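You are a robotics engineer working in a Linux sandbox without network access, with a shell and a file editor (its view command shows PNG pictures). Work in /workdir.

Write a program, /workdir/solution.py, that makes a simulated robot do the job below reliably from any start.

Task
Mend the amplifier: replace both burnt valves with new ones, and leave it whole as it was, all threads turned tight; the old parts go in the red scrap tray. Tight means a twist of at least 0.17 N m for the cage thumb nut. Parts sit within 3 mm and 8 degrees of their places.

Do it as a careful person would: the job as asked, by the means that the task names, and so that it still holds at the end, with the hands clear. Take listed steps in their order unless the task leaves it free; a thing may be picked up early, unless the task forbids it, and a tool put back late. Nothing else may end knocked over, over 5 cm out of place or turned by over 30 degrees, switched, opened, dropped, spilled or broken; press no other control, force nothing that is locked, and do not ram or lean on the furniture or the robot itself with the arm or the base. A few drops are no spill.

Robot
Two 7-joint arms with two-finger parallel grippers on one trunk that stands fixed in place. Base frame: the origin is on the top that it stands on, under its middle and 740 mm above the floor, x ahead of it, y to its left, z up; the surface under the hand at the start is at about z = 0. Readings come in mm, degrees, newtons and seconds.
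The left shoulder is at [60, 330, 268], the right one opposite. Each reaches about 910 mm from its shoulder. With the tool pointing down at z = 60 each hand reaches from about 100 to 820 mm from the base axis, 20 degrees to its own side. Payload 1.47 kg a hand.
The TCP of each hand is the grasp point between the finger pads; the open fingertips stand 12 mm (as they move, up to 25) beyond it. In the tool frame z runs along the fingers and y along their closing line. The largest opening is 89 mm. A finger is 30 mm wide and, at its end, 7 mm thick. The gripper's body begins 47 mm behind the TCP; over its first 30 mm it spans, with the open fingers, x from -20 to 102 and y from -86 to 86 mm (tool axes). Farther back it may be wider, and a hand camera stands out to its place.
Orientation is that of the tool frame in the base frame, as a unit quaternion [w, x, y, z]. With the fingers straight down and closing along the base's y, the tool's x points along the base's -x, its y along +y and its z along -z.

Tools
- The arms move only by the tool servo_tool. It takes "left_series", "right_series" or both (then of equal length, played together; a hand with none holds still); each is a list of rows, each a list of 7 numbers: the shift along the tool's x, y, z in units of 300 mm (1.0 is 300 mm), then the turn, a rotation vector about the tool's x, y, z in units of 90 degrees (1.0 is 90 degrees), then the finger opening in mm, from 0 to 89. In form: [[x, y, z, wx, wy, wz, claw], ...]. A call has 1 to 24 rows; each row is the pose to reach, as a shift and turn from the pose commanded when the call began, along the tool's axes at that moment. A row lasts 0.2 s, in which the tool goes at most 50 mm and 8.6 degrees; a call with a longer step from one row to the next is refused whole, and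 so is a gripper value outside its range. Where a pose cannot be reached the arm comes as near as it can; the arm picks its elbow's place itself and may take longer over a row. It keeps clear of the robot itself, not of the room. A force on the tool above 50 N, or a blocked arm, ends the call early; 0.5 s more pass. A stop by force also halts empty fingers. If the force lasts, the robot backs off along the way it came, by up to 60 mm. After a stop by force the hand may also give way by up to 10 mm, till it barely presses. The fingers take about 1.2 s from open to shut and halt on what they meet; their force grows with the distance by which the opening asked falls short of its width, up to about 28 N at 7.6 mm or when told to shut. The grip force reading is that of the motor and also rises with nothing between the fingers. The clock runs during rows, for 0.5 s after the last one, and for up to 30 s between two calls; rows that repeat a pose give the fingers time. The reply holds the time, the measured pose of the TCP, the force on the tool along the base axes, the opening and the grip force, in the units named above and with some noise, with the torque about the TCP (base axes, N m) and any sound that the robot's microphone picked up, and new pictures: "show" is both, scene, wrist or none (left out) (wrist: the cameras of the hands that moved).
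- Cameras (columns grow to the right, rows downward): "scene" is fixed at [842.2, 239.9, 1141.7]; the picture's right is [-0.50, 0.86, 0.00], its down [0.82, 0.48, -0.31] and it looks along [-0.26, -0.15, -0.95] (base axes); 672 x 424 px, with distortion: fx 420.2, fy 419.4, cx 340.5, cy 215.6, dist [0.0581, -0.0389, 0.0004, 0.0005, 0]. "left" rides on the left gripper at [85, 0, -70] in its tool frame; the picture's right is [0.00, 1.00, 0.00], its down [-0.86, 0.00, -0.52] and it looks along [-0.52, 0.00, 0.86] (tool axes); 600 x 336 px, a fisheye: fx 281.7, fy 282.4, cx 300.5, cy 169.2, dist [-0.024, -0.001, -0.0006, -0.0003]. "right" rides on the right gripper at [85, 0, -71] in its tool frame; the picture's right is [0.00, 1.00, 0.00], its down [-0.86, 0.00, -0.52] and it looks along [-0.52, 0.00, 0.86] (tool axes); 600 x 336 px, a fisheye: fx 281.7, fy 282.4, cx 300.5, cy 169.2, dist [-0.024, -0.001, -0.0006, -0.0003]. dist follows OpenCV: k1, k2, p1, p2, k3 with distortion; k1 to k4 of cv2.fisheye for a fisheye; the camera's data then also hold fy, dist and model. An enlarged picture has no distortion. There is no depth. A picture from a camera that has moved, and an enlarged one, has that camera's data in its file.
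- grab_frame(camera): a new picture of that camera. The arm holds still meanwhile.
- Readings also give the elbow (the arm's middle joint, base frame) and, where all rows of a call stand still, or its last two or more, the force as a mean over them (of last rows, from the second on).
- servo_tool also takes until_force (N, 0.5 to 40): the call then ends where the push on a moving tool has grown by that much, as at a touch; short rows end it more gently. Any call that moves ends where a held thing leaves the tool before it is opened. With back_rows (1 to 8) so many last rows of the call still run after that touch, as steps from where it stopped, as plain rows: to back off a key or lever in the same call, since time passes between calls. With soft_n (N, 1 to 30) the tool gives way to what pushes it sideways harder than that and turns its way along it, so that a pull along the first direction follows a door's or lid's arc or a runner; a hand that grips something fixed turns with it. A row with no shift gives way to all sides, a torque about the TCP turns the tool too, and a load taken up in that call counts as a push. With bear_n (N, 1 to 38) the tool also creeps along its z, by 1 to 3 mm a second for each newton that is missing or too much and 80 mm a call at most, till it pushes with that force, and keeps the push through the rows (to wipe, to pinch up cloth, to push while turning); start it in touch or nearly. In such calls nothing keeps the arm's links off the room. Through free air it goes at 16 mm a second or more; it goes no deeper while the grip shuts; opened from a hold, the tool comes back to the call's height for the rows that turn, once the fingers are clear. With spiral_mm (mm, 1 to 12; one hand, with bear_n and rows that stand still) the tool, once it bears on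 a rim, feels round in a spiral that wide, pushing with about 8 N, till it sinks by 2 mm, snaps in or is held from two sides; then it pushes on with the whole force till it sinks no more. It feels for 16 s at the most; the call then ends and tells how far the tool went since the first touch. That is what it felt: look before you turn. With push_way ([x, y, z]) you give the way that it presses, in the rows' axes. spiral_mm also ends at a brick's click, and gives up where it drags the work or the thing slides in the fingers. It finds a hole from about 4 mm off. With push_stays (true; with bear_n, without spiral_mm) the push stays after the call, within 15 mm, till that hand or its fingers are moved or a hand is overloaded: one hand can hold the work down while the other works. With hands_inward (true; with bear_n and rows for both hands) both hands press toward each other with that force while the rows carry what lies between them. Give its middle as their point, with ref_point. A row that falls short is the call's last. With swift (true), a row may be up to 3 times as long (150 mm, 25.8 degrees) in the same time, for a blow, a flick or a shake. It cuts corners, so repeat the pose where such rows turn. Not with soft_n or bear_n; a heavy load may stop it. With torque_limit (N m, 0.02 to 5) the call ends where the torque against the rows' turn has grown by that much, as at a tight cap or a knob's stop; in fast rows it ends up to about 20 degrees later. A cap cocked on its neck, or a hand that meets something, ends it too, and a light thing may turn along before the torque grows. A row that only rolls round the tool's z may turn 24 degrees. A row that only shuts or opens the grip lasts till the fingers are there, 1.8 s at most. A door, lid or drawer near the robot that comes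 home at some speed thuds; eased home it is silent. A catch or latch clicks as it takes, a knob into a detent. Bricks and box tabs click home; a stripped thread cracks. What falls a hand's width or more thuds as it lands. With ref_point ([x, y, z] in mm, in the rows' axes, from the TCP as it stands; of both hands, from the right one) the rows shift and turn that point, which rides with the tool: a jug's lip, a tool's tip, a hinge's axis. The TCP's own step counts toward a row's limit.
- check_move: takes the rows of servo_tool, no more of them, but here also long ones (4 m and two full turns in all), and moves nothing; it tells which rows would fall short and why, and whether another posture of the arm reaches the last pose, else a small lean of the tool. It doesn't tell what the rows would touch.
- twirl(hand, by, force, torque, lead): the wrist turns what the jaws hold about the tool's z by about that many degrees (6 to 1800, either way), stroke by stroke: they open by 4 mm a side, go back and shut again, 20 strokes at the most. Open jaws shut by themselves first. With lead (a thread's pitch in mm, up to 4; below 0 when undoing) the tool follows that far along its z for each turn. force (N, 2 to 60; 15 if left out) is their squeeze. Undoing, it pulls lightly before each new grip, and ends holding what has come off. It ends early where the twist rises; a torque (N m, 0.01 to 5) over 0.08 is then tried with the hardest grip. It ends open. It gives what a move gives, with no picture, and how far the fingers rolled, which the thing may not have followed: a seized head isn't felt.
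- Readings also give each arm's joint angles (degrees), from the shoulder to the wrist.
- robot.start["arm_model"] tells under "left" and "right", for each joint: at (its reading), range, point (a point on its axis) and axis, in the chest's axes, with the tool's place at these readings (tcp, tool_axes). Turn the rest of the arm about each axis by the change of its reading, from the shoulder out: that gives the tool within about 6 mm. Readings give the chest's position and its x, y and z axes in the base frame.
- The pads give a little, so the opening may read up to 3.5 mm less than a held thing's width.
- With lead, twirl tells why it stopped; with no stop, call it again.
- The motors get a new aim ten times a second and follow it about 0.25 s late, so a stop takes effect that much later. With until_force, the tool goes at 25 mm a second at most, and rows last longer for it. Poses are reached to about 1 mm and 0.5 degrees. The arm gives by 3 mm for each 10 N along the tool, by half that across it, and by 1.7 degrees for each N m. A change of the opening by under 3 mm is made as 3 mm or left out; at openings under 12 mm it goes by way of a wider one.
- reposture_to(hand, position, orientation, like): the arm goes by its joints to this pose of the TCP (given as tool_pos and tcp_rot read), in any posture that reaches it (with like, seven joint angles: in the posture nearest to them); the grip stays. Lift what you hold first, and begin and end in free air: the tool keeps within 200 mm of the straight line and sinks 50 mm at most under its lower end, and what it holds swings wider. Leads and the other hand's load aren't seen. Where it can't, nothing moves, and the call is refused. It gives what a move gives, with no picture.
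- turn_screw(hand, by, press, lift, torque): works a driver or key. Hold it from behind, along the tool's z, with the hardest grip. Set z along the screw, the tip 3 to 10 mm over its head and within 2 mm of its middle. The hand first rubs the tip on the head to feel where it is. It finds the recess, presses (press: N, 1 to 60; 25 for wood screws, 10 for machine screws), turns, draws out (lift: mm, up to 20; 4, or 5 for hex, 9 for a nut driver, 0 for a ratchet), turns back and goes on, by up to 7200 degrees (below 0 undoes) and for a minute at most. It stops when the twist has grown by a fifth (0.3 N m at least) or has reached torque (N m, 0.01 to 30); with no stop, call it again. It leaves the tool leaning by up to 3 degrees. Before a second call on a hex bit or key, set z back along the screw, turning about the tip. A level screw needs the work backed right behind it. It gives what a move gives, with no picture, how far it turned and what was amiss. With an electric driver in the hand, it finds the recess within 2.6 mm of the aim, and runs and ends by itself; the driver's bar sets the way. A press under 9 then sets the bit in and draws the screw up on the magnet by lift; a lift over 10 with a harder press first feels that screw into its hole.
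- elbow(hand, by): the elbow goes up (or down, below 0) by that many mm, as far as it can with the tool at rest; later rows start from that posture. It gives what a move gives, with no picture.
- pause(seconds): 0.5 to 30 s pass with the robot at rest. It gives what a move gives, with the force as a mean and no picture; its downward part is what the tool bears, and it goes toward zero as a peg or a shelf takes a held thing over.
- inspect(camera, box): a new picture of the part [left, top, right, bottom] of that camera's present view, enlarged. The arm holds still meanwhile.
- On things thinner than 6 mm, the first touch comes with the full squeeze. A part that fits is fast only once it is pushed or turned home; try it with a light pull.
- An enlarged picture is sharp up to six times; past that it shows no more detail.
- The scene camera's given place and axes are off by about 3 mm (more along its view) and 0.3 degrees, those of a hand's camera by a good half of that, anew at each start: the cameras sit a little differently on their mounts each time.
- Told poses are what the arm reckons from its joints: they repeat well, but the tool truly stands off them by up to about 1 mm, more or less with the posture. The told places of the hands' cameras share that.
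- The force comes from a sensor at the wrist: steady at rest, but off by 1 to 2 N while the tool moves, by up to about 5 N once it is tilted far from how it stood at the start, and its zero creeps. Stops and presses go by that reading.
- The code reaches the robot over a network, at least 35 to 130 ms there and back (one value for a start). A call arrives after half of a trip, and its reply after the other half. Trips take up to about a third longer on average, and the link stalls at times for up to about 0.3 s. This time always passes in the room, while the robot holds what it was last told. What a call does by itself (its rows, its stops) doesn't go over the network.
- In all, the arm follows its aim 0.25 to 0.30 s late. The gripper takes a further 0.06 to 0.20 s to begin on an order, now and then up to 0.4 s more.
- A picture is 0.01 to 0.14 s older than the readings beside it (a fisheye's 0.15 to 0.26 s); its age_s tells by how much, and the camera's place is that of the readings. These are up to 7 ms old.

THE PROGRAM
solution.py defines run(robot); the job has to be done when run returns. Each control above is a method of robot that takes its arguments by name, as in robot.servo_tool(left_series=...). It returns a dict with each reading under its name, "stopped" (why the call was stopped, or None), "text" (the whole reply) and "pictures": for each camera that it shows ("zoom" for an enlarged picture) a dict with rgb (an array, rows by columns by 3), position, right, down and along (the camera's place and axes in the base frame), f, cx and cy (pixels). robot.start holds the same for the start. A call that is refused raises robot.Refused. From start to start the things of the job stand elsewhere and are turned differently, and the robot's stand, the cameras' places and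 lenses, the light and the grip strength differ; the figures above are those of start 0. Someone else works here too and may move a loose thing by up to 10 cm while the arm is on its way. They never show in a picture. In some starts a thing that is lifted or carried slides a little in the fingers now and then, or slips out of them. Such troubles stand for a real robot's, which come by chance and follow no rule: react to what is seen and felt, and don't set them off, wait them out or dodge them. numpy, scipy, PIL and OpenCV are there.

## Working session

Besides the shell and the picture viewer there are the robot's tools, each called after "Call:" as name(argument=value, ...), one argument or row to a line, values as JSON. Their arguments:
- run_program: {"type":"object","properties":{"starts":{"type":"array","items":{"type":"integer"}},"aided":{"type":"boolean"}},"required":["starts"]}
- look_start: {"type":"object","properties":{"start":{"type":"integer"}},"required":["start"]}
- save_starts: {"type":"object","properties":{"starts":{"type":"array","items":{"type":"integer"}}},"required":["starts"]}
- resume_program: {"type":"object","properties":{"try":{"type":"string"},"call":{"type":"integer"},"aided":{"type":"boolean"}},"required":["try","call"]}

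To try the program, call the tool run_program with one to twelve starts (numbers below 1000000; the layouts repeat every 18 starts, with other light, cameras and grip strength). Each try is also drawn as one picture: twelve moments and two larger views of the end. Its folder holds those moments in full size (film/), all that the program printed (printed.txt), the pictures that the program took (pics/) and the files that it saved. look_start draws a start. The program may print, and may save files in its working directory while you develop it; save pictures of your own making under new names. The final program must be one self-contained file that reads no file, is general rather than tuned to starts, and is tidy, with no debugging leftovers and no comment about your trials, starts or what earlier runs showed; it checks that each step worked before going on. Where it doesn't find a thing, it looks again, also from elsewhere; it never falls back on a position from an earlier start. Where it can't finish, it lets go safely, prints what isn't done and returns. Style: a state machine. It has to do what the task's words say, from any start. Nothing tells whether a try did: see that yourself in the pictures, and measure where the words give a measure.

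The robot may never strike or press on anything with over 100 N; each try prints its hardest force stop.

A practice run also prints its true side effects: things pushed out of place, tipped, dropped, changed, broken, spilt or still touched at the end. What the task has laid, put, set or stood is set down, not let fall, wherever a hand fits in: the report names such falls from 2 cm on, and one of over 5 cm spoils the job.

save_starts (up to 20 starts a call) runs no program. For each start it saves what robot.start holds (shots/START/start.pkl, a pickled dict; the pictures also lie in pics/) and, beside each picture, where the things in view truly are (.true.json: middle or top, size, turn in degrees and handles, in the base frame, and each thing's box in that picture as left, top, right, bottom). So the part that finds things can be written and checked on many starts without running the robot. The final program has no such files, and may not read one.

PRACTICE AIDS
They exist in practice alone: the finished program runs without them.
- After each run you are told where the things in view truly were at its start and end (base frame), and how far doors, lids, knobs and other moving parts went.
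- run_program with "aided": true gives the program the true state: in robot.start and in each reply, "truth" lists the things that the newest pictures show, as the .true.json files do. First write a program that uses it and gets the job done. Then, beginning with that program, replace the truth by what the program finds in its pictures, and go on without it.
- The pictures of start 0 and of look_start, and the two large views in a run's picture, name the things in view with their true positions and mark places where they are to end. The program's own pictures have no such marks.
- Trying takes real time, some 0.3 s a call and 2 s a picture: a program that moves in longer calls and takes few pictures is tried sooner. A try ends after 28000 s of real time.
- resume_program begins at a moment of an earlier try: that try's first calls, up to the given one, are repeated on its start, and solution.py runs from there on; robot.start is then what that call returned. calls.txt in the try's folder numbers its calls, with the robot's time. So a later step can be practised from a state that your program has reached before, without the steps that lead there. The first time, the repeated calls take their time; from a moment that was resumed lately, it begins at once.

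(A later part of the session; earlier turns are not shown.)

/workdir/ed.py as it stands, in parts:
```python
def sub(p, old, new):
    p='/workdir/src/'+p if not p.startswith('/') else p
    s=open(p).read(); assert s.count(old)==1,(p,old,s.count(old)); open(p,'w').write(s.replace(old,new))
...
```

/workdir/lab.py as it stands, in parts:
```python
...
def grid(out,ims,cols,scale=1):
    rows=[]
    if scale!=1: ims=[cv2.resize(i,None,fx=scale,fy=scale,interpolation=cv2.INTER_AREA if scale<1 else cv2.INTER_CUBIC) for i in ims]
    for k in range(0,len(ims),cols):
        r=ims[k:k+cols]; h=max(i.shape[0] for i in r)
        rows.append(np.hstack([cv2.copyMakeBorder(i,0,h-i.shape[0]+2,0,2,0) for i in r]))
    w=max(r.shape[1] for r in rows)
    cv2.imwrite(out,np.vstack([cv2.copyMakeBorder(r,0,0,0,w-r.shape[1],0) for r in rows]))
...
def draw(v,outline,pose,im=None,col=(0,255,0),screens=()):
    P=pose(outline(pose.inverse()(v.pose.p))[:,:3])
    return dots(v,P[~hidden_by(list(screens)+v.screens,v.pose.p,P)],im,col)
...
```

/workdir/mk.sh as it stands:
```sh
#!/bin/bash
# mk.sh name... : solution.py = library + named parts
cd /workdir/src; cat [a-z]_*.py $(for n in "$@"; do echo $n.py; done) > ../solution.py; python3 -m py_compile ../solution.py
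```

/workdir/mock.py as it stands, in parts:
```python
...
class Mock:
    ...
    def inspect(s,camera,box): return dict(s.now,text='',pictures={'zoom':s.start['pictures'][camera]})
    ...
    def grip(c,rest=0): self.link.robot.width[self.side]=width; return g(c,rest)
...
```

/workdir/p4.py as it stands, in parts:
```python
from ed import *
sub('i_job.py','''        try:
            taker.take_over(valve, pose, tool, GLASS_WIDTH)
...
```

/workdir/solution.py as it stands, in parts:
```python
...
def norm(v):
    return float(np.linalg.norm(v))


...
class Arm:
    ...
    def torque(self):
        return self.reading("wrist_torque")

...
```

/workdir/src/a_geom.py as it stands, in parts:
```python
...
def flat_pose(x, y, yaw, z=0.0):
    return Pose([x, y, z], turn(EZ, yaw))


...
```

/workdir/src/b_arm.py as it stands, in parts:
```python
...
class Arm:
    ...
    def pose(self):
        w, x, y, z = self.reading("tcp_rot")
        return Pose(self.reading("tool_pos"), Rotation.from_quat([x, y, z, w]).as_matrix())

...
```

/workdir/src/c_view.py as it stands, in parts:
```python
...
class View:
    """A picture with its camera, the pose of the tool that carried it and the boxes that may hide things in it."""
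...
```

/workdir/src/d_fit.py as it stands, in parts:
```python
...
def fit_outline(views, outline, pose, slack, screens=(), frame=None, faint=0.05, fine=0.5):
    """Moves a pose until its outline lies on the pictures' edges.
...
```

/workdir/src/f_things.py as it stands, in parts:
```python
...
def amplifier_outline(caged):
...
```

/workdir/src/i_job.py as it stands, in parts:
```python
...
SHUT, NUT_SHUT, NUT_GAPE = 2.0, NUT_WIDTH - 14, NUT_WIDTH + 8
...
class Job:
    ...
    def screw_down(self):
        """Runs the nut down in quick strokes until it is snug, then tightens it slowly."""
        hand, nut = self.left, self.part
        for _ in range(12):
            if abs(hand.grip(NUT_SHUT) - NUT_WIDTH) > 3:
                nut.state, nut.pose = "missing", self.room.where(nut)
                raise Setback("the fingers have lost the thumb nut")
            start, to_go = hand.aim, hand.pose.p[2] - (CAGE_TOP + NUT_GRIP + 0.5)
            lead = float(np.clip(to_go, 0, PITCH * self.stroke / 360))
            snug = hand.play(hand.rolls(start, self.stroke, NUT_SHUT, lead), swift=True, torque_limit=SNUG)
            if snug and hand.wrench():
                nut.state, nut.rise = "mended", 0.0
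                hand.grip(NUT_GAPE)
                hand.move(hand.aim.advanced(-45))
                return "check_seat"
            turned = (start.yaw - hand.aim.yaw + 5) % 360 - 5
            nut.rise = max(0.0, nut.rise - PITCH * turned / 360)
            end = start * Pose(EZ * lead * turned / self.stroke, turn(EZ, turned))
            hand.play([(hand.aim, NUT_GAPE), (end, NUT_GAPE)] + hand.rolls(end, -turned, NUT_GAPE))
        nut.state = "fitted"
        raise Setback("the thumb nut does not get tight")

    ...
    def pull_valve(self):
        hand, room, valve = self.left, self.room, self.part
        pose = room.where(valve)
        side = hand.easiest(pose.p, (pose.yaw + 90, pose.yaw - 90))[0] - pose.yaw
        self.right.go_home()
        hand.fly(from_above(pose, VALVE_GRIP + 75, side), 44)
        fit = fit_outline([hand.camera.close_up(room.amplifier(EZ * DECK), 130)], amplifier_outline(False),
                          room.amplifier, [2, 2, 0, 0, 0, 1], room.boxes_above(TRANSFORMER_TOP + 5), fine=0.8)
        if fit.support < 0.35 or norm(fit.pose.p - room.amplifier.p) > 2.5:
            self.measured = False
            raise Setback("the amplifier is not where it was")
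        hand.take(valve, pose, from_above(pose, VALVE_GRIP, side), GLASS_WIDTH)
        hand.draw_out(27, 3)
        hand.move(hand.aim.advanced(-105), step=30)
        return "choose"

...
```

View /workdir/v/ends036.png

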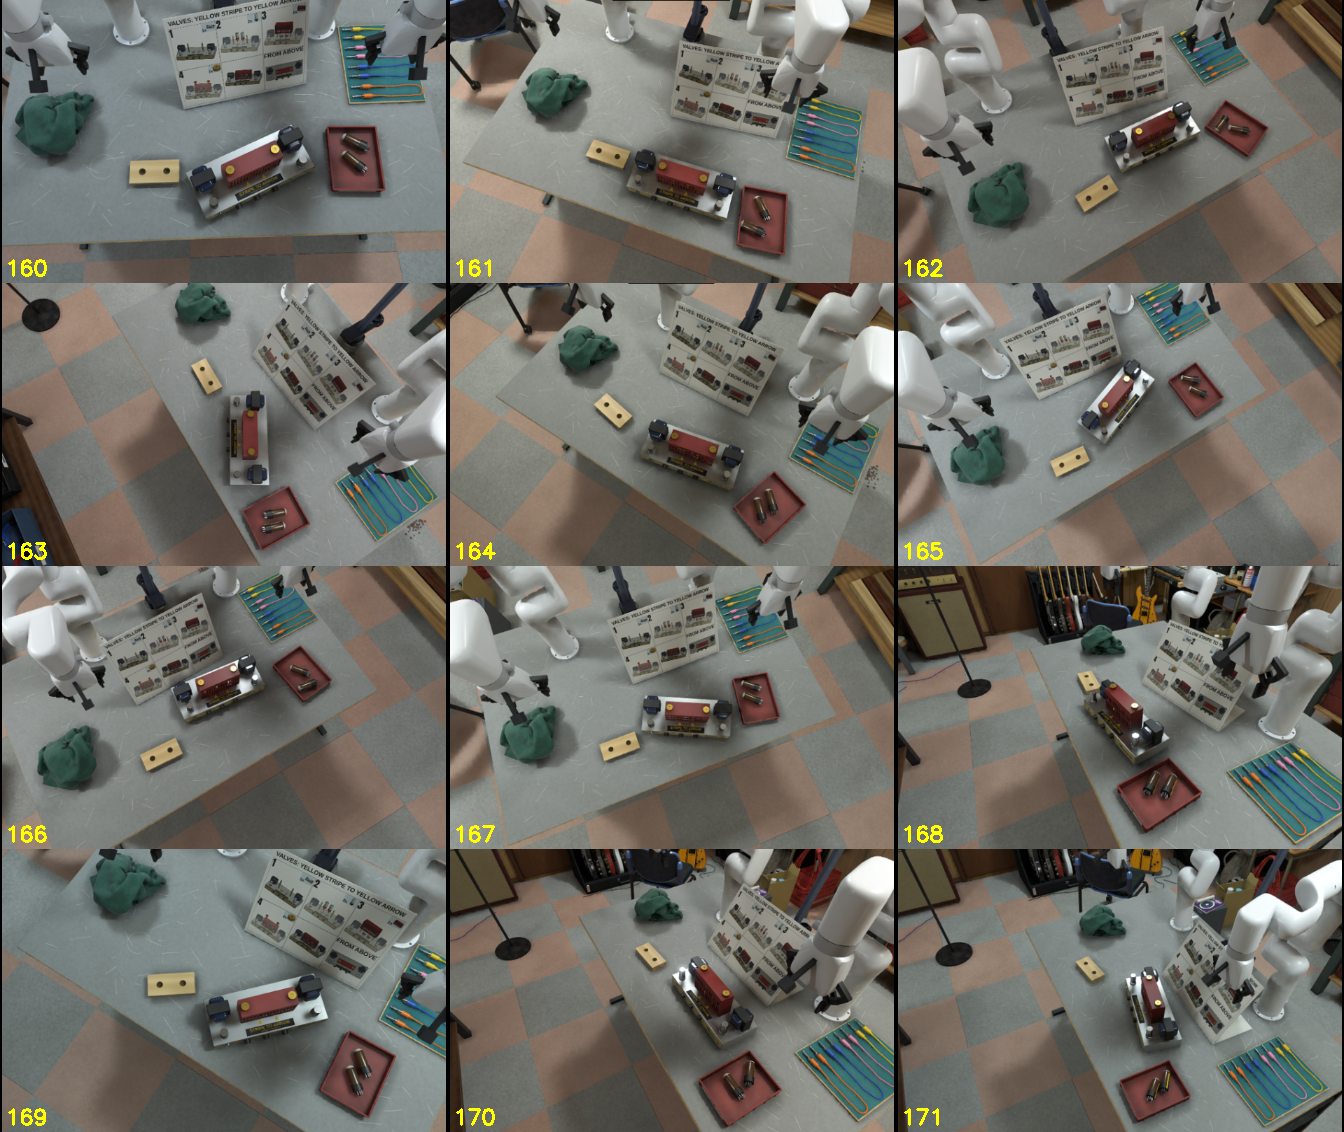

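```bash
cd /workdir; export OMP_NUM_THREADS=1; sed -n '/^class View/,/^class Camera/p' src/c_view.py | head -50; sed -n '/^def fit_outline/,/^def /p' src/d_fit.py; sed -n '/^def amplifier_outline/,/^def /p' src/f_things.py; sed -n '/^def on_edge/,/^def /p' src/*.py | head -8; grep -v servo runs/036_start164/calls.txt | tail -32 | tr '\n' ';'
```

```text
class View:
    """A picture with its camera, the pose of the tool that carried it and the boxes that may hide things in it."""

    def __init__(self, picture, tool=None, screens=(), grey=None):
        self.rgb, self.grey = np.asarray(picture["rgb"]), grey
        self.size = vec(self.rgb.shape[1], self.rgb.shape[0])
        u, _, vt = np.linalg.svd(np.column_stack([picture[k] for k in ("right", "down", "along")]))
        self.pose = Pose(picture["position"], u @ vt)
        self.f = vec(picture["f"], picture.get("fy", picture["f"]))
        self.centre = vec(picture["cx"], picture["cy"])
        self.model, self.dist = picture.get("model"), picture.get("dist")
        self.tool, self.screens, self.blurred = tool, list(screens), {}

    def placed(self, pose):
        """The same picture, taken as seen from another camera pose."""
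        view = copy.copy(self)
        view.pose = pose
        return view

    def project(self, points):
        c = (np.asarray(points, float) - self.pose.p) @ self.pose.R
        if self.model == "fisheye":
            r = np.maximum(np.hypot(c[..., 0], c[..., 1]), 1e-9)
            a = np.minimum(np.arctan2(r, c[..., 2]), 1.8)
            xy = c[..., :2] * (a * np.polyval([*self.dist[::-1], 1], a * a) / r)[..., None]
        else:
            xy = c[..., :2] / np.maximum(c[..., 2:], 1e-3)
            if self.model == "radial":
                k1, k2, p1, p2, k3 = self.dist
                x, y = xy[..., 0], xy[..., 1]
                r2 = np.minimum(x * x + y * y, 1.6)
                gain = 1 + k1 * r2 + k2 * r2 ** 2 + k3 * r2 ** 3
                xy = np.stack([x * gain + 2 * p1 * x * y + p2 * (r2 + 2 * x * x),
                               y * gain + p1 * (r2 + 2 * y * y) + 2 * p2 * x * y], -1)
        return xy * self.f + self.centre

    def within(self, uv, border=1.0):
        inside = np.all((uv >= border) & (uv <= self.size - 1 - border), axis=-1)
        if self.model == "fisheye":
            inside &= np.linalg.norm((uv - self.centre) / self.f, axis=-1) < 1.03
        return inside

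    def sees(self, points, screens=()):
        """The points' pixels, and which of them are in sight."""
        uv = self.project(points)
        seen = self.within(uv)
        seen[seen] = ~hidden_by(self.screens + list(screens), self.pose.p, points[seen])
        return uv, seen

    def mask(self, boxes=()):
def fit_outline(views, outline, pose, slack, screens=(), frame=None, faint=0.05, fine=0.5):
    """Moves a pose until its outline lies on the pictures' edges.

    slack is how far off the pose may be: shifts and turns in its own axes or the frame's, 0 for what is known."""
    slack, screens, frame = np.array(slack, float), list(screens), frame or pose
    body = frame.inverse() * pose
    random, moved = np.random.default_rng(0), np.zeros(6)
    fine = max(fine, 1.5 / max(view.scale(pose.p) for view in views))
    reach = max(1.5 * slack[:3].max(), 2 * fine)
    while True:
        steps, strength, J, total = edge_profiles(views, outline, frame * body, frame, reach, screens)
        if len(J) < 12:
            return Fit(pose, 0.0, 0.0)
        worth = strength / (strength + faint)
        spread = slack * min(1.0, reach / (1.5 * slack[:3].max()))
        mean, root = np.zeros(6), np.diag(spread * 0.6)
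        for _ in range(10):
            trials = mean + random.standard_normal((500, 6)) @ root.T
            trials[0] = mean
            cells = np.clip(np.rint((trials @ J.T) / reach * 30 + 30).astype(int), 0, 60)
            merit = worth[np.arange(len(J)), cells].mean(1)
            merit -= 0.01 * np.sum(((moved + trials) / np.maximum(slack, 1e-6)) ** 2, 1)
            best = trials[np.argsort(-merit)[:40]]
            root = np.linalg.cholesky(np.cov(best.T) * 1.2 + 0.1 * root @ root.T + 1e-14 * np.eye(6))
            mean = best.mean(0)
        moved += mean
        frame = frame * Pose(mean[:3], from_rotvec(mean[3:]))
        if reach <= 3 * fine:
            break
        reach = max(reach / 2.5, 3 * fine)
    free = slack > 0
    for _ in range(3):
        steps, strength, J, total = edge_profiles(views, outline, frame * body, frame, 2 * fine, screens)
        if len(J) < 12:
            return Fit(pose, 0.0, 0.0)
        peaks = np.argmax(strength * np.exp(-0.5 * (steps / (2 * fine)) ** 2), 1)
        peak, offset = strength[np.arange(len(J)), peaks], steps[peaks]
        prior, change = np.diag((0.3 * fine / slack[free]) ** 2), np.zeros(free.sum())
        for _ in range(8):
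            error = offset - J[:, free] @ change
            weight = (peak / (peak + faint)) ** 2 / (1 + (error / (0.5 * fine)) ** 2) ** 2
            normal = J[:, free].T @ (weight[:, None] * J[:, free]) + prior
            change = np.linalg.solve(normal, J[:, free].T @ (weight * offset) - prior @ moved[free])
        step = np.zeros(6)
        step[free] = change
        moved += step
        frame = frame * Pose(step[:3], from_rotvec(step[3:]))
    return Fit(frame * body, float(np.mean((peak > 0.6 * faint) & (np.abs(error) < fine))), len(J) / total)


def seek_outline(views, outline, pose, reach, twist, grain):
def amplifier_outline(caged):
    rows = [oblong_edge(-180, 180, -75, 75, DECK, 0, 12), oblong_edge(-75, 75, -68, -47, DECK, 1),
            oblong_edge(109, 169, 9, 39, TRANSFORMER_TOP), oblong_edge(-169, -109, 9, 39, TRANSFORMER_TOP)]
    if caged:
        rows.append(oblong_edge(-84, 84, -26, 26, CAGE_TOP))
    else:
        rows += [round_edge(vec(x, 0, SOCKET_TOP), 15, 0, 20) for x in both(SOCKET_X)]
    return lambda eye: np.vstack(rows)


def socket_outline(eye):
def on_edge(pose):
    """Whether a part's axis is nearer to level than to upright."""
    return abs(pose.R[2, 2]) < 0.7


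def fit_loose_nut(views, near, screens):
204 402.5 s inspect;212 417.1 s reposture_to;214 421.1 s inspect;217 423.6 s inspect;228 438.3 s inspect;230 442.6 s inspect;237 452.9 s inspect;244 465.9 s inspect;246 471.6 s inspect;254 483.4 s inspect;255 483.5 s inspect;280 549.8 s inspect;283 556.5 s inspect;293 572.9 s reposture_to;295 574.9 s inspect;298 579.3 s inspect;300 582.0 s inspect;301 582.1 s grab_frame;303 587.0 s inspect;305 589.9 s inspect;307 594.4 s reposture_to;308 594.5 s inspect;310 597.0 s inspect;312 599.7 s inspect;314 601.8 s inspect;316 604.3 s inspect;318 606.4 s inspect;320 612.5 s inspect;328 625.1 s inspect;329 625.2 s inspect;354 695.7 s inspect;356 700.2 s reposture_to;
```

```bash
cd /workdir; export OMP_NUM_THREADS=1; cat > t51.py <<'E'
from lab import *
from PIL import Image
def cv(run,n):
    b=f'runs/{run}/pics/{n:03d}_zoom'; j=json.load(open(b+'.json')); j['rgb']=np.asarray(Image.open(b+'.png').convert('RGB')); return View(j)
if __name__=='__main__':
  A=flat_pose(651.2,166,92)
  ims=[]
  for n in (94,123,144):
    v=cv('036_start161',n)
    f=fit_outline([v],amplifier_outline(False),A,[2,2,0,0,0,1],[],fine=0.8)
    print(n,v.pose.p,round(f.support,2),f.pose.p.round(1),round(f.pose.yaw,1))
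    ims.append(draw(v,amplifier_outline(False),f.pose))
  ims=[cv2.resize(i,(440,440)) for i in ims]
  ims+=[cv2.resize(cv('036_start164',n).rgb[:,:,::-1],(440,440)) for n in (283,312,314)]
  grid('v/a.png',ims,3)
E
python3 t51.py; sed -n 280,296p runs/036_start164/calls.txt | tr '\n' ';'
```

```text
280 549.8 s inspect;281 555.5 s servo_tool;282 556.5 s servo_tool;283 556.5 s inspect;284 557.4 s servo_tool;285 560.0 s servo_tool;286 561.4 s servo_tool;287 562.8 s servo_tool;288 563.8 s servo_tool;289 565.2 s servo_tool;290 568.2 s servo_tool;291 569.2 s servo_tool;292 571.5 s servo_tool;293 572.9 s reposture_to;294 574.9 s servo_tool;295 574.9 s inspect;296 577.0 s servo_tool;Traceback (most recent call last):
  File "/workdir/t51.py", line 9, in <module>
    v=cv('036_start161',n)
  File "/workdir/t51.py", line 4, in cv
    b=f'runs/{run}/pics/{n:03d}_zoom'; j=json.load(open(b+'.json')); j['rgb']=np.asarray(Image.open(b+'.png').convert('RGB')); return View(j)
                                                   ~~~~^^^^^^^^^^^
FileNotFoundError: [Errno 2] No such file or directory: 'runs/036_start161/pics/094_zoom.json'
```

View /workdir/v/a.png

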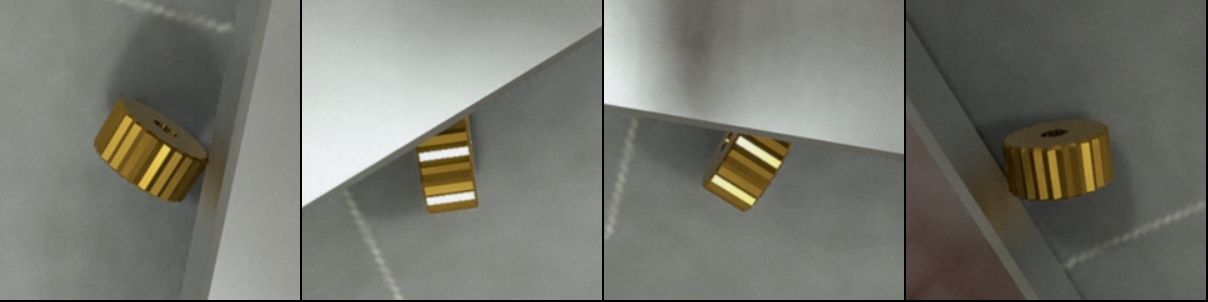

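```bash
cd /workdir; export OMP_NUM_THREADS=1; sed -i 's/{n:03d}_zoom/{n+1:03d}_zoom/; s#v/a.png#v/a2.png#' t51.py; python3 t51.py
```

```text
Traceback (most recent call last):
  File "/workdir/t51.py", line 9, in <module>
    v=cv('036_start161',n)
  File "/workdir/t51.py", line 4, in cv
    b=f'runs/{run}/pics/{n+1:03d}_zoom'; j=json.load(open(b+'.json')); j['rgb']=np.asarray(Image.open(b+'.png').convert('RGB')); return View(j)
                                                     ~~~~^^^^^^^^^^^
FileNotFoundError: [Errno 2] No such file or directory: 'runs/036_start161/pics/095_zoom.json'
```

View /workdir/v/a2.png

```text
The path /workdir/v/a2.png does not exist. Please provide a valid path.
```

```bash
cd /workdir; ls runs/036_start161/pics | grep png | sed 's/_zoom.png//' | tr '\n' ' '; echo;  ls runs/036_start164/pics | grep png | sed 's/_zoom.png//' | tr '\n' ' '; echo; grep -v "servo\|repost" runs/036_start164/calls.txt | awk '{printf "%s ", $1}'
```

```text
000_left.png 000_right.png 000_scene.png 007 011 013 015_scene.png 019 023 025 028 031 034 061 072 098 106 113 121 128 131 133 134_scene.png 136 139 141 144 146 152 155 167 169 176 178 188 191 193 195 197 201 204 206 208 210 220 223 226 235 238 241 250 253 257 265 269 271 273 284 287 300 305 313 315 317 325 328 330 332 343 346 364 366 374 382 384 394 395 402 432 434 436 438 448 449 477 479 481 
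000_left.png 000_right.png 000_scene.png 005 009 011 012_scene.png 015 017 019 022 024 026 053 062 090 099 106 115 122 124 132 134 141 143 151 154 157 159 161 163 165 169 171 173 187 190 204 206 210 212 220 223 225 233 236 238 240 251 254 266 268 275 283 285 293 294 322 325 338 341 343 344_scene.png 346 348 351 353 355 357 359 361 363 372 373 400 
4 7 9 10 12 14 16 18 20 22 41 48 68 76 82 90 96 98 105 107 113 115 122 125 127 129 131 133 135 138 140 142 155 158 171 173 176 178 186 188 190 197 200 202 204 214 217 228 230 237 244 246 254 255 280 283 295 298 300 301 303 305 308 310 312 314 316 318 320 328 329 354 
```

```bash
cd /workdir; export OMP_NUM_THREADS=1; python3 - <<'E'
s=open('t51.py').read()
s=s.replace("b=f'runs/{run}/pics/{n+1:03d}_zoom';","calls=[int(l.split()[0]) for l in open(f'runs/{run}/calls.txt') if 'inspect' in l or 'grab' in l]; b=sorted(glob.glob(f'runs/{run}/pics/*.png'))[3:][calls.index(n)][:-4];")
open('t51.py','w').write(s)
E
python3 t51.py
```

```text
94 [651.1 106.7 261.8] 0.64 [649.9 163.5  -0. ] 92.0
123 [651.4 107.2 317.5] 0.45 [650.3 163.8  -0. ] 91.9
144 [653.2  54.3 318.7] 0.47 [648.3 162.2   0. ] 91.6
```

View /workdir/v/a2.png

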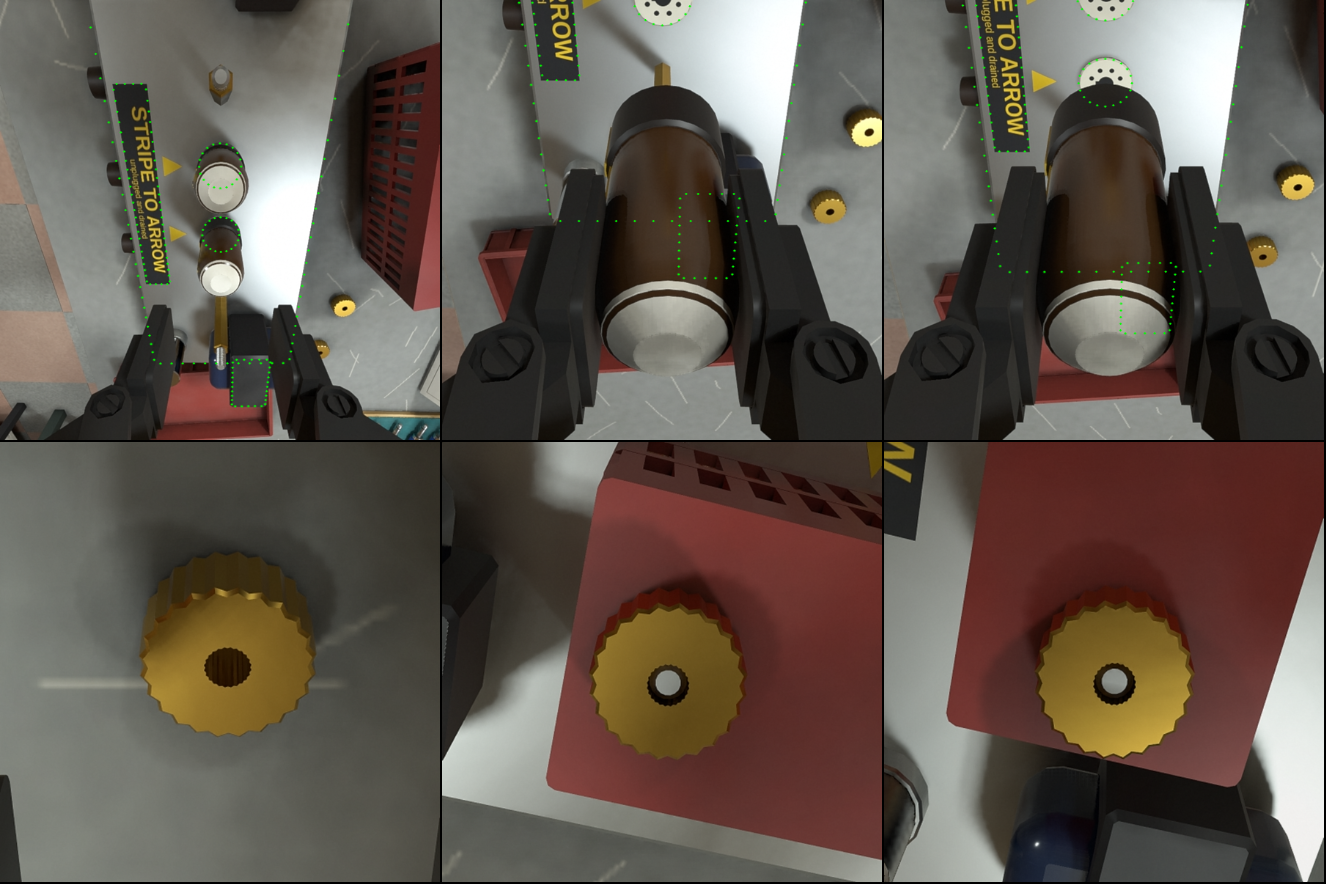

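```bash
cd /workdir; export OMP_NUM_THREADS=1; cat > t52.py <<'E'
from t51 import *
for n in (283,308,310,320):
    v=cv('036_start164',n); hsv=cv2.cvtColor(v.rgb,cv2.COLOR_RGB2HSV)
    m=(hsv[...,0]>14)&(hsv[...,0]<32)&(hsv[...,1]>130)
    lab_,k=ndimage.label(m); out=[]
    for i in range(1,k+1):
        ys,xs=np.nonzero(lab_==i)
        if len(ys)>150:
            d=v.pose.R@np.r_[(np.array([xs.mean(),ys.mean()])-v.centre)/v.f,1]; out.append(((v.pose.p+d*(8-v.pose.p[2])/d[2])[:2].round(),len(ys)))
    print(n,out)
E
python3 t52.py
python3 - <<'E'
import ast,re,collections
src=open('/workdir/solution.py').read(); t=ast.parse(src)
names=set()
for n in ast.walk(t):
    if isinstance(n,(ast.FunctionDef,ast.ClassDef)): names.add(n.name)
for n in t.body:
    if isinstance(n,ast.Assign):
        names|={x.id for tg in n.targets for x in ast.walk(tg) if isinstance(x,ast.Name)}
c=collections.Counter(re.findall(r'\w+',src))
print('unused:',[n for n in names if c[n]<2 and not n.startswith('__')])
print('longest line',max(map(len,src.splitlines())))
print([l.strip() for l in src.splitlines() if '#' in l and '----' not in l])
print([l.strip() for l in src.splitlines() if 'print(' in l])
E
sed -n '/^class Link/,/^class Chain/p' src/b_arm.py | head -60; grep -n "def torque" -A4 src/b_arm.py
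```

```text
283 [(array([423., 293.]), 46063)]
308 [(array([386., 231.]), 5544)]
310 [(array([385., 228.]), 3937)]
320 [(array([384., 231.]), 43333)]
unused: []
longest line 120
['# A box is a (pose, low corner, high corner).', '# An outline is a table with a row for each edge point: place (3), tangent (3), outward way (3) and shade,', '# which is 1 where the inner side is the darker one, -1 where it is the lighter one and 0 where either may be.', '# A pattern is a list of (points, tint, weight): where on a thing that tint shows, or, with a weight below 0, does not.', "# The amplifier's frame lies on the table under the middle of the cage, x along it, the arrows toward -y.", "# A valve's frame lies in its middle, z toward its top, x toward its stripe.", '# Heights on a valve, how far to either side, the tint and its weight.', '# For each kind of part: its outline, and the height and radius of a ball that holds what shows of it.']
['print(f"{state}: {setback}")', 'print("Not done: " + ", ".join(undone) if undone else "The amplifier is mended.")']
class Link:
    """The robot's controls, with the newest readings and the number of snaps heard."""

    def __init__(self, robot):
        self.robot, self.latest, self.snaps = robot, dict(robot.start), 0

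    def call(self, control, **arguments):
        reply = getattr(self.robot, control)(**arguments)
        self.latest.update(reply)
        self.snaps += any("heard" in line and "snap" in line for line in reply["text"].splitlines())
        return reply


107:    def torque(self):
108-        return self.reading("wrist_torque")
109-
110-    @property
111-    def opening(self):
```

```bash
cd /workdir; export OMP_NUM_THREADS=1; cp -r src old/src_ctx11a; python3 - <<'E'
from ed import *
import inspect; print(inspect.getsource(sub))
E
cat tt.sh; for r in 128 150; do grep -c . runs/035_start$r/trace.txt; tail -14 runs/035_start$r/trace.txt | grep -v furnish | cut -c1-230; done
```

```text
def sub(p, old, new):
    p='/workdir/src/'+p if not p.startswith('/') else p
    s=open(p).read(); assert s.count(old)==1,(p,old,s.count(old)); open(p,'w').write(s.replace(old,new))

#!/bin/bash
# tt.sh run from to : calls of a trace
awk -v a=$2 -v b=$3 '/^#/{n=substr($1,2)+0} n>=a&&n<=b' runs/$1*/trace.txt | grep -v "truth" | sed "s/ servo / /; s/'fitted'/F/g; s/'missing'/?/g; s/'loose'/L/g; s/'scrapped'/S/g; s/'mended'/M/g; s/stopped in row/STOP/; s/(left hand)//; s/(right hand)//" | cut -c1-${4:-330}
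761
#480 t=951.6 (8r) servo l[15] [575.8,21.1,170.8] F[-0.6,0.9,0.5] T[0.08,0.06,0.02] op 23.2/27.8 j[28,27,4,28] torque_limit=0.13 stopped in row 8 (left hand): the torque grew by the amount asked; the commanded pose is now the measu
#481 t=953.3 (8r) servo l[14] [575.9,21.2,170.8] F[0.1,0.0,0.3] T[0.1,-0.01,-0.23] op 23.2/27.6 j[25,28,8,8] torque_limit=0.27 stopped in row 5 (left hand): the torque grew by the amount asked; the commanded pose is now the measur
#482 t=954.5 (3r) servo l[1] [575.9,21.2,170.7] F[0.1,-0.1,0.0] T[0.06,0.02,0.02] op 32.4/0.0 j[25,28,7,9]
#483 t=956.0 (2r) servo l[1] [575.6,21.9,213.7] F[0.1,-0.3,0.2] T[0.08,0.03,0.02] op 32.4/0.0 j[25,26,8,9]
== check_seat (call 483) real 2311s ['mended', 'mended', 'mended', 'scrapped', 'scrapped', 'mended', 'mended']
     truth [('valve cag',[562,87,96],102,0),('new valve',[568,62,84],102,0),('new valve',[557,113,84],102,0),('cage thum',[576,21,149],133,0),('cage thum',[548,154,149],-58,0),('burnt val',[615,395,19],121,92),('burnt val',[559,41
#484 t=956.0 (1r) inspe left
     fit sight nut_outline sup 0.83 seen 1.00 moved [-0.7, 0.4, -2.0] 0.0deg -> [575.9,22.1,140.5] yaw 102.3 z[0.0,0.0,1.0]
== finish (call 484) real 2312s ['mended', 'mended', 'mended', 'scrapped', 'scrapped', 'mended', 'mended']
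     truth [('valve cag',[562,87,96],102,0),('new valve',[568,62,84],102,0),('new valve',[557,113,84],102,0),('cage thum',[576,21,149],133,0),('cage thum',[548,154,149],-58,0),('burnt val',[615,395,19],121,92),('burnt val',[559,41
#485 t=959.9 (7r) servo l[12] [416.0,378.8,359.8] F[0.2,0.0,0.1] T[0.04,0.04,0.01] op 88.8/0.0 j[5,-23,-10,-3]
#486 t=960.9 (2r) servo l[2] [420.5,379.4,359.5] F[-0.1,0.1,0.2] T[0.02,-0.01,0.02] op 88.8/0.0 j[5,-22,-10,-4]
== report (call 486) real 2320s ['mended', 'mended', 'mended', 'scrapped', 'scrapped', 'mended', 'mended']
     truth [('valve cag',[562,87,96],102,0),('new valve',[568,62,84],102,0),('new valve',[557,113,84],102,0),('cage thum',[576,21,149],133,0),('cage thum',[548,154,149],-58,0),('burnt val',[615,395,19],121,92),('burnt val',[559,41
516
#346 t=649.6 (3r) servo l[1] [588.0,-3.2,170.4] F[-1.1,-0.9,-0.1] T[0.01,-0.05,0.0] op 23.0/27.5 j[51,36,-26,160]
#347 t=651.7 (10r) servo l[15] [588.1,-3.2,170.1] F[-0.2,-0.2,-0.3] T[-0.07,-0.02,-0.27] op 24.5/27.5 j[34,33,-3,26] torque_limit=0.13 stopped in row 8 (left hand): the torque grew by the amount asked; the commanded pose is now th
#348 t=653.0 (3r) servo l[1] [588.3,-3.0,170.2] F[-0.3,-0.1,-0.4] T[0.01,-0.03,0.01] op 33.5/0.1 j[34,33,-3,26]
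#349 t=654.0 (1r) servo l[2] [587.9,-3.0,214.9] F[-0.7,0.2,-0.5] T[-0.04,-0.08,0.01] op 33.5/0.1 j[34,32,-3,27]
== check_seat (call 349) real 1586s ['mended', 'mended', 'mended', 'scrapped', 'scrapped', 'mended', 'mended']
     truth [('valve cag',[579,65,96],98,0),('new valve',[583,38,84],98,0),('new valve',[576,90,84],98,0),('cage thum',[588,-3,148],-83,0),('cage thum',[569,131,148],-74,0),('burnt val',[648,363,19],4,92),('burnt val',[579,366,19],
#350 t=654.0 (1r) inspe left
     fit sight nut_outline sup 0.84 seen 1.00 moved [-0.6, 0.5, -0.8] 0.0deg -> [586.5,-2.9,141.7] yaw 97.9 z[-0.0,0.0,1.0]
== finish (call 350) real 1587s ['mended', 'mended', 'mended', 'scrapped', 'scrapped', 'mended', 'mended']
     truth [('valve cag',[579,65,96],98,0),('new valve',[583,38,84],98,0),('new valve',[576,90,84],98,0),('cage thum',[588,-3,148],-83,0),('cage thum',[569,131,148],-74,0),('burnt val',[648,363,19],4,92),('burnt val',[579,366,19],
#351 t=657.1 (4r) servo l[12] [417.4,378.6,360.3] F[-0.7,0.2,-0.1] T[-0.02,-0.09,0.0] op 88.9/0.1 j[18,-24,-20,0]
#352 t=658.4 (1r) repos l[0] [419.8,380.3,360.1] F[-0.6,-0.1,-0.4] T[0.01,-0.08,0.02] op 88.9/0.2 j[-7,-22,0,-8]
== report (call 352) real 1593s ['mended', 'mended', 'mended', 'scrapped', 'scrapped', 'mended', 'mended']
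     truth [('valve cag',[579,65,96],98,0),('new valve',[583,38,84],98,0),('new valve',[576,90,84],98,0),('cage thum',[588,-3,148],-83,0),('cage thum',[569,131,148],-74,0),('burnt val',[648,363,19],4,92),('burnt val',[579,366,19],
```

```bash
cd /workdir; export OMP_NUM_THREADS=1; python3 - <<'E'
from ed import *
sub('i_job.py','''                nut.state, nut.rise = "mended", 0.0
                hand.grip(NUT_GAPE)
''','''                nut.state, nut.rise, strained = "mended", 0.0, hand.torque[2]
                hand.grip(NUT_GAPE)
                print(f"A thumb nut is turned tight with {hand.torque[2] - strained:.2f} N m.")
''')
sub('i_job.py','norm(fit.pose.p - room.amplifier.p) > 2.5:','norm(fit.pose.p - room.amplifier.p) > 2.5 + valve.misses:')
E
./mk.sh; diff solution.py old/solution_clean_a.py; cp solution.py old/solution_clean_b.py; python3 mock.py 3 10 13 | cut -c1-150
```

```text
2254c2254
<                 nut.state, nut.rise, strained = "mended", 0.0, hand.torque[2]
---
>                 nut.state, nut.rise = "mended", 0.0
2256d2255
<                 print(f"A thumb nut is turned tight with {hand.torque[2] - strained:.2f} N m.")
2276c2275
<         if fit.support < 0.35 or norm(fit.pose.p - room.amplifier.p) > 2.5 + valve.misses:
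---
>         if fit.support < 0.35 or norm(fit.pose.p - room.amplifier.p) > 2.5:
A thumb nut is turned tight with 0.30 N m.
A thumb nut is turned tight with 0.30 N m.
The amplifier is mended.
3 OK sim 511s calls 226+0 cpu 11s roll_away fetch_part[614, 174] fetch_part[386, -54] fetch_part[458, 306] report []
A thumb nut is turned tight with 0.30 N m.
A thumb nut is turned tight with 0.30 N m.
The amplifier is mended.
10 OK sim 526s calls 236+0 cpu 11s roll_away fetch_part[326, -162] fetch_part[386, 162] fetch_part[398, 234] report []
A thumb nut is turned tight with 0.30 N m.
A thumb nut is turned tight with 0.30 N m.
The amplifier is mended.
13 OK sim 550s calls 249+0 cpu 13s roll_away set_aside fetch_part[410, 42] fetch_part[422, 198] fetch_part[446, 282] report []
```

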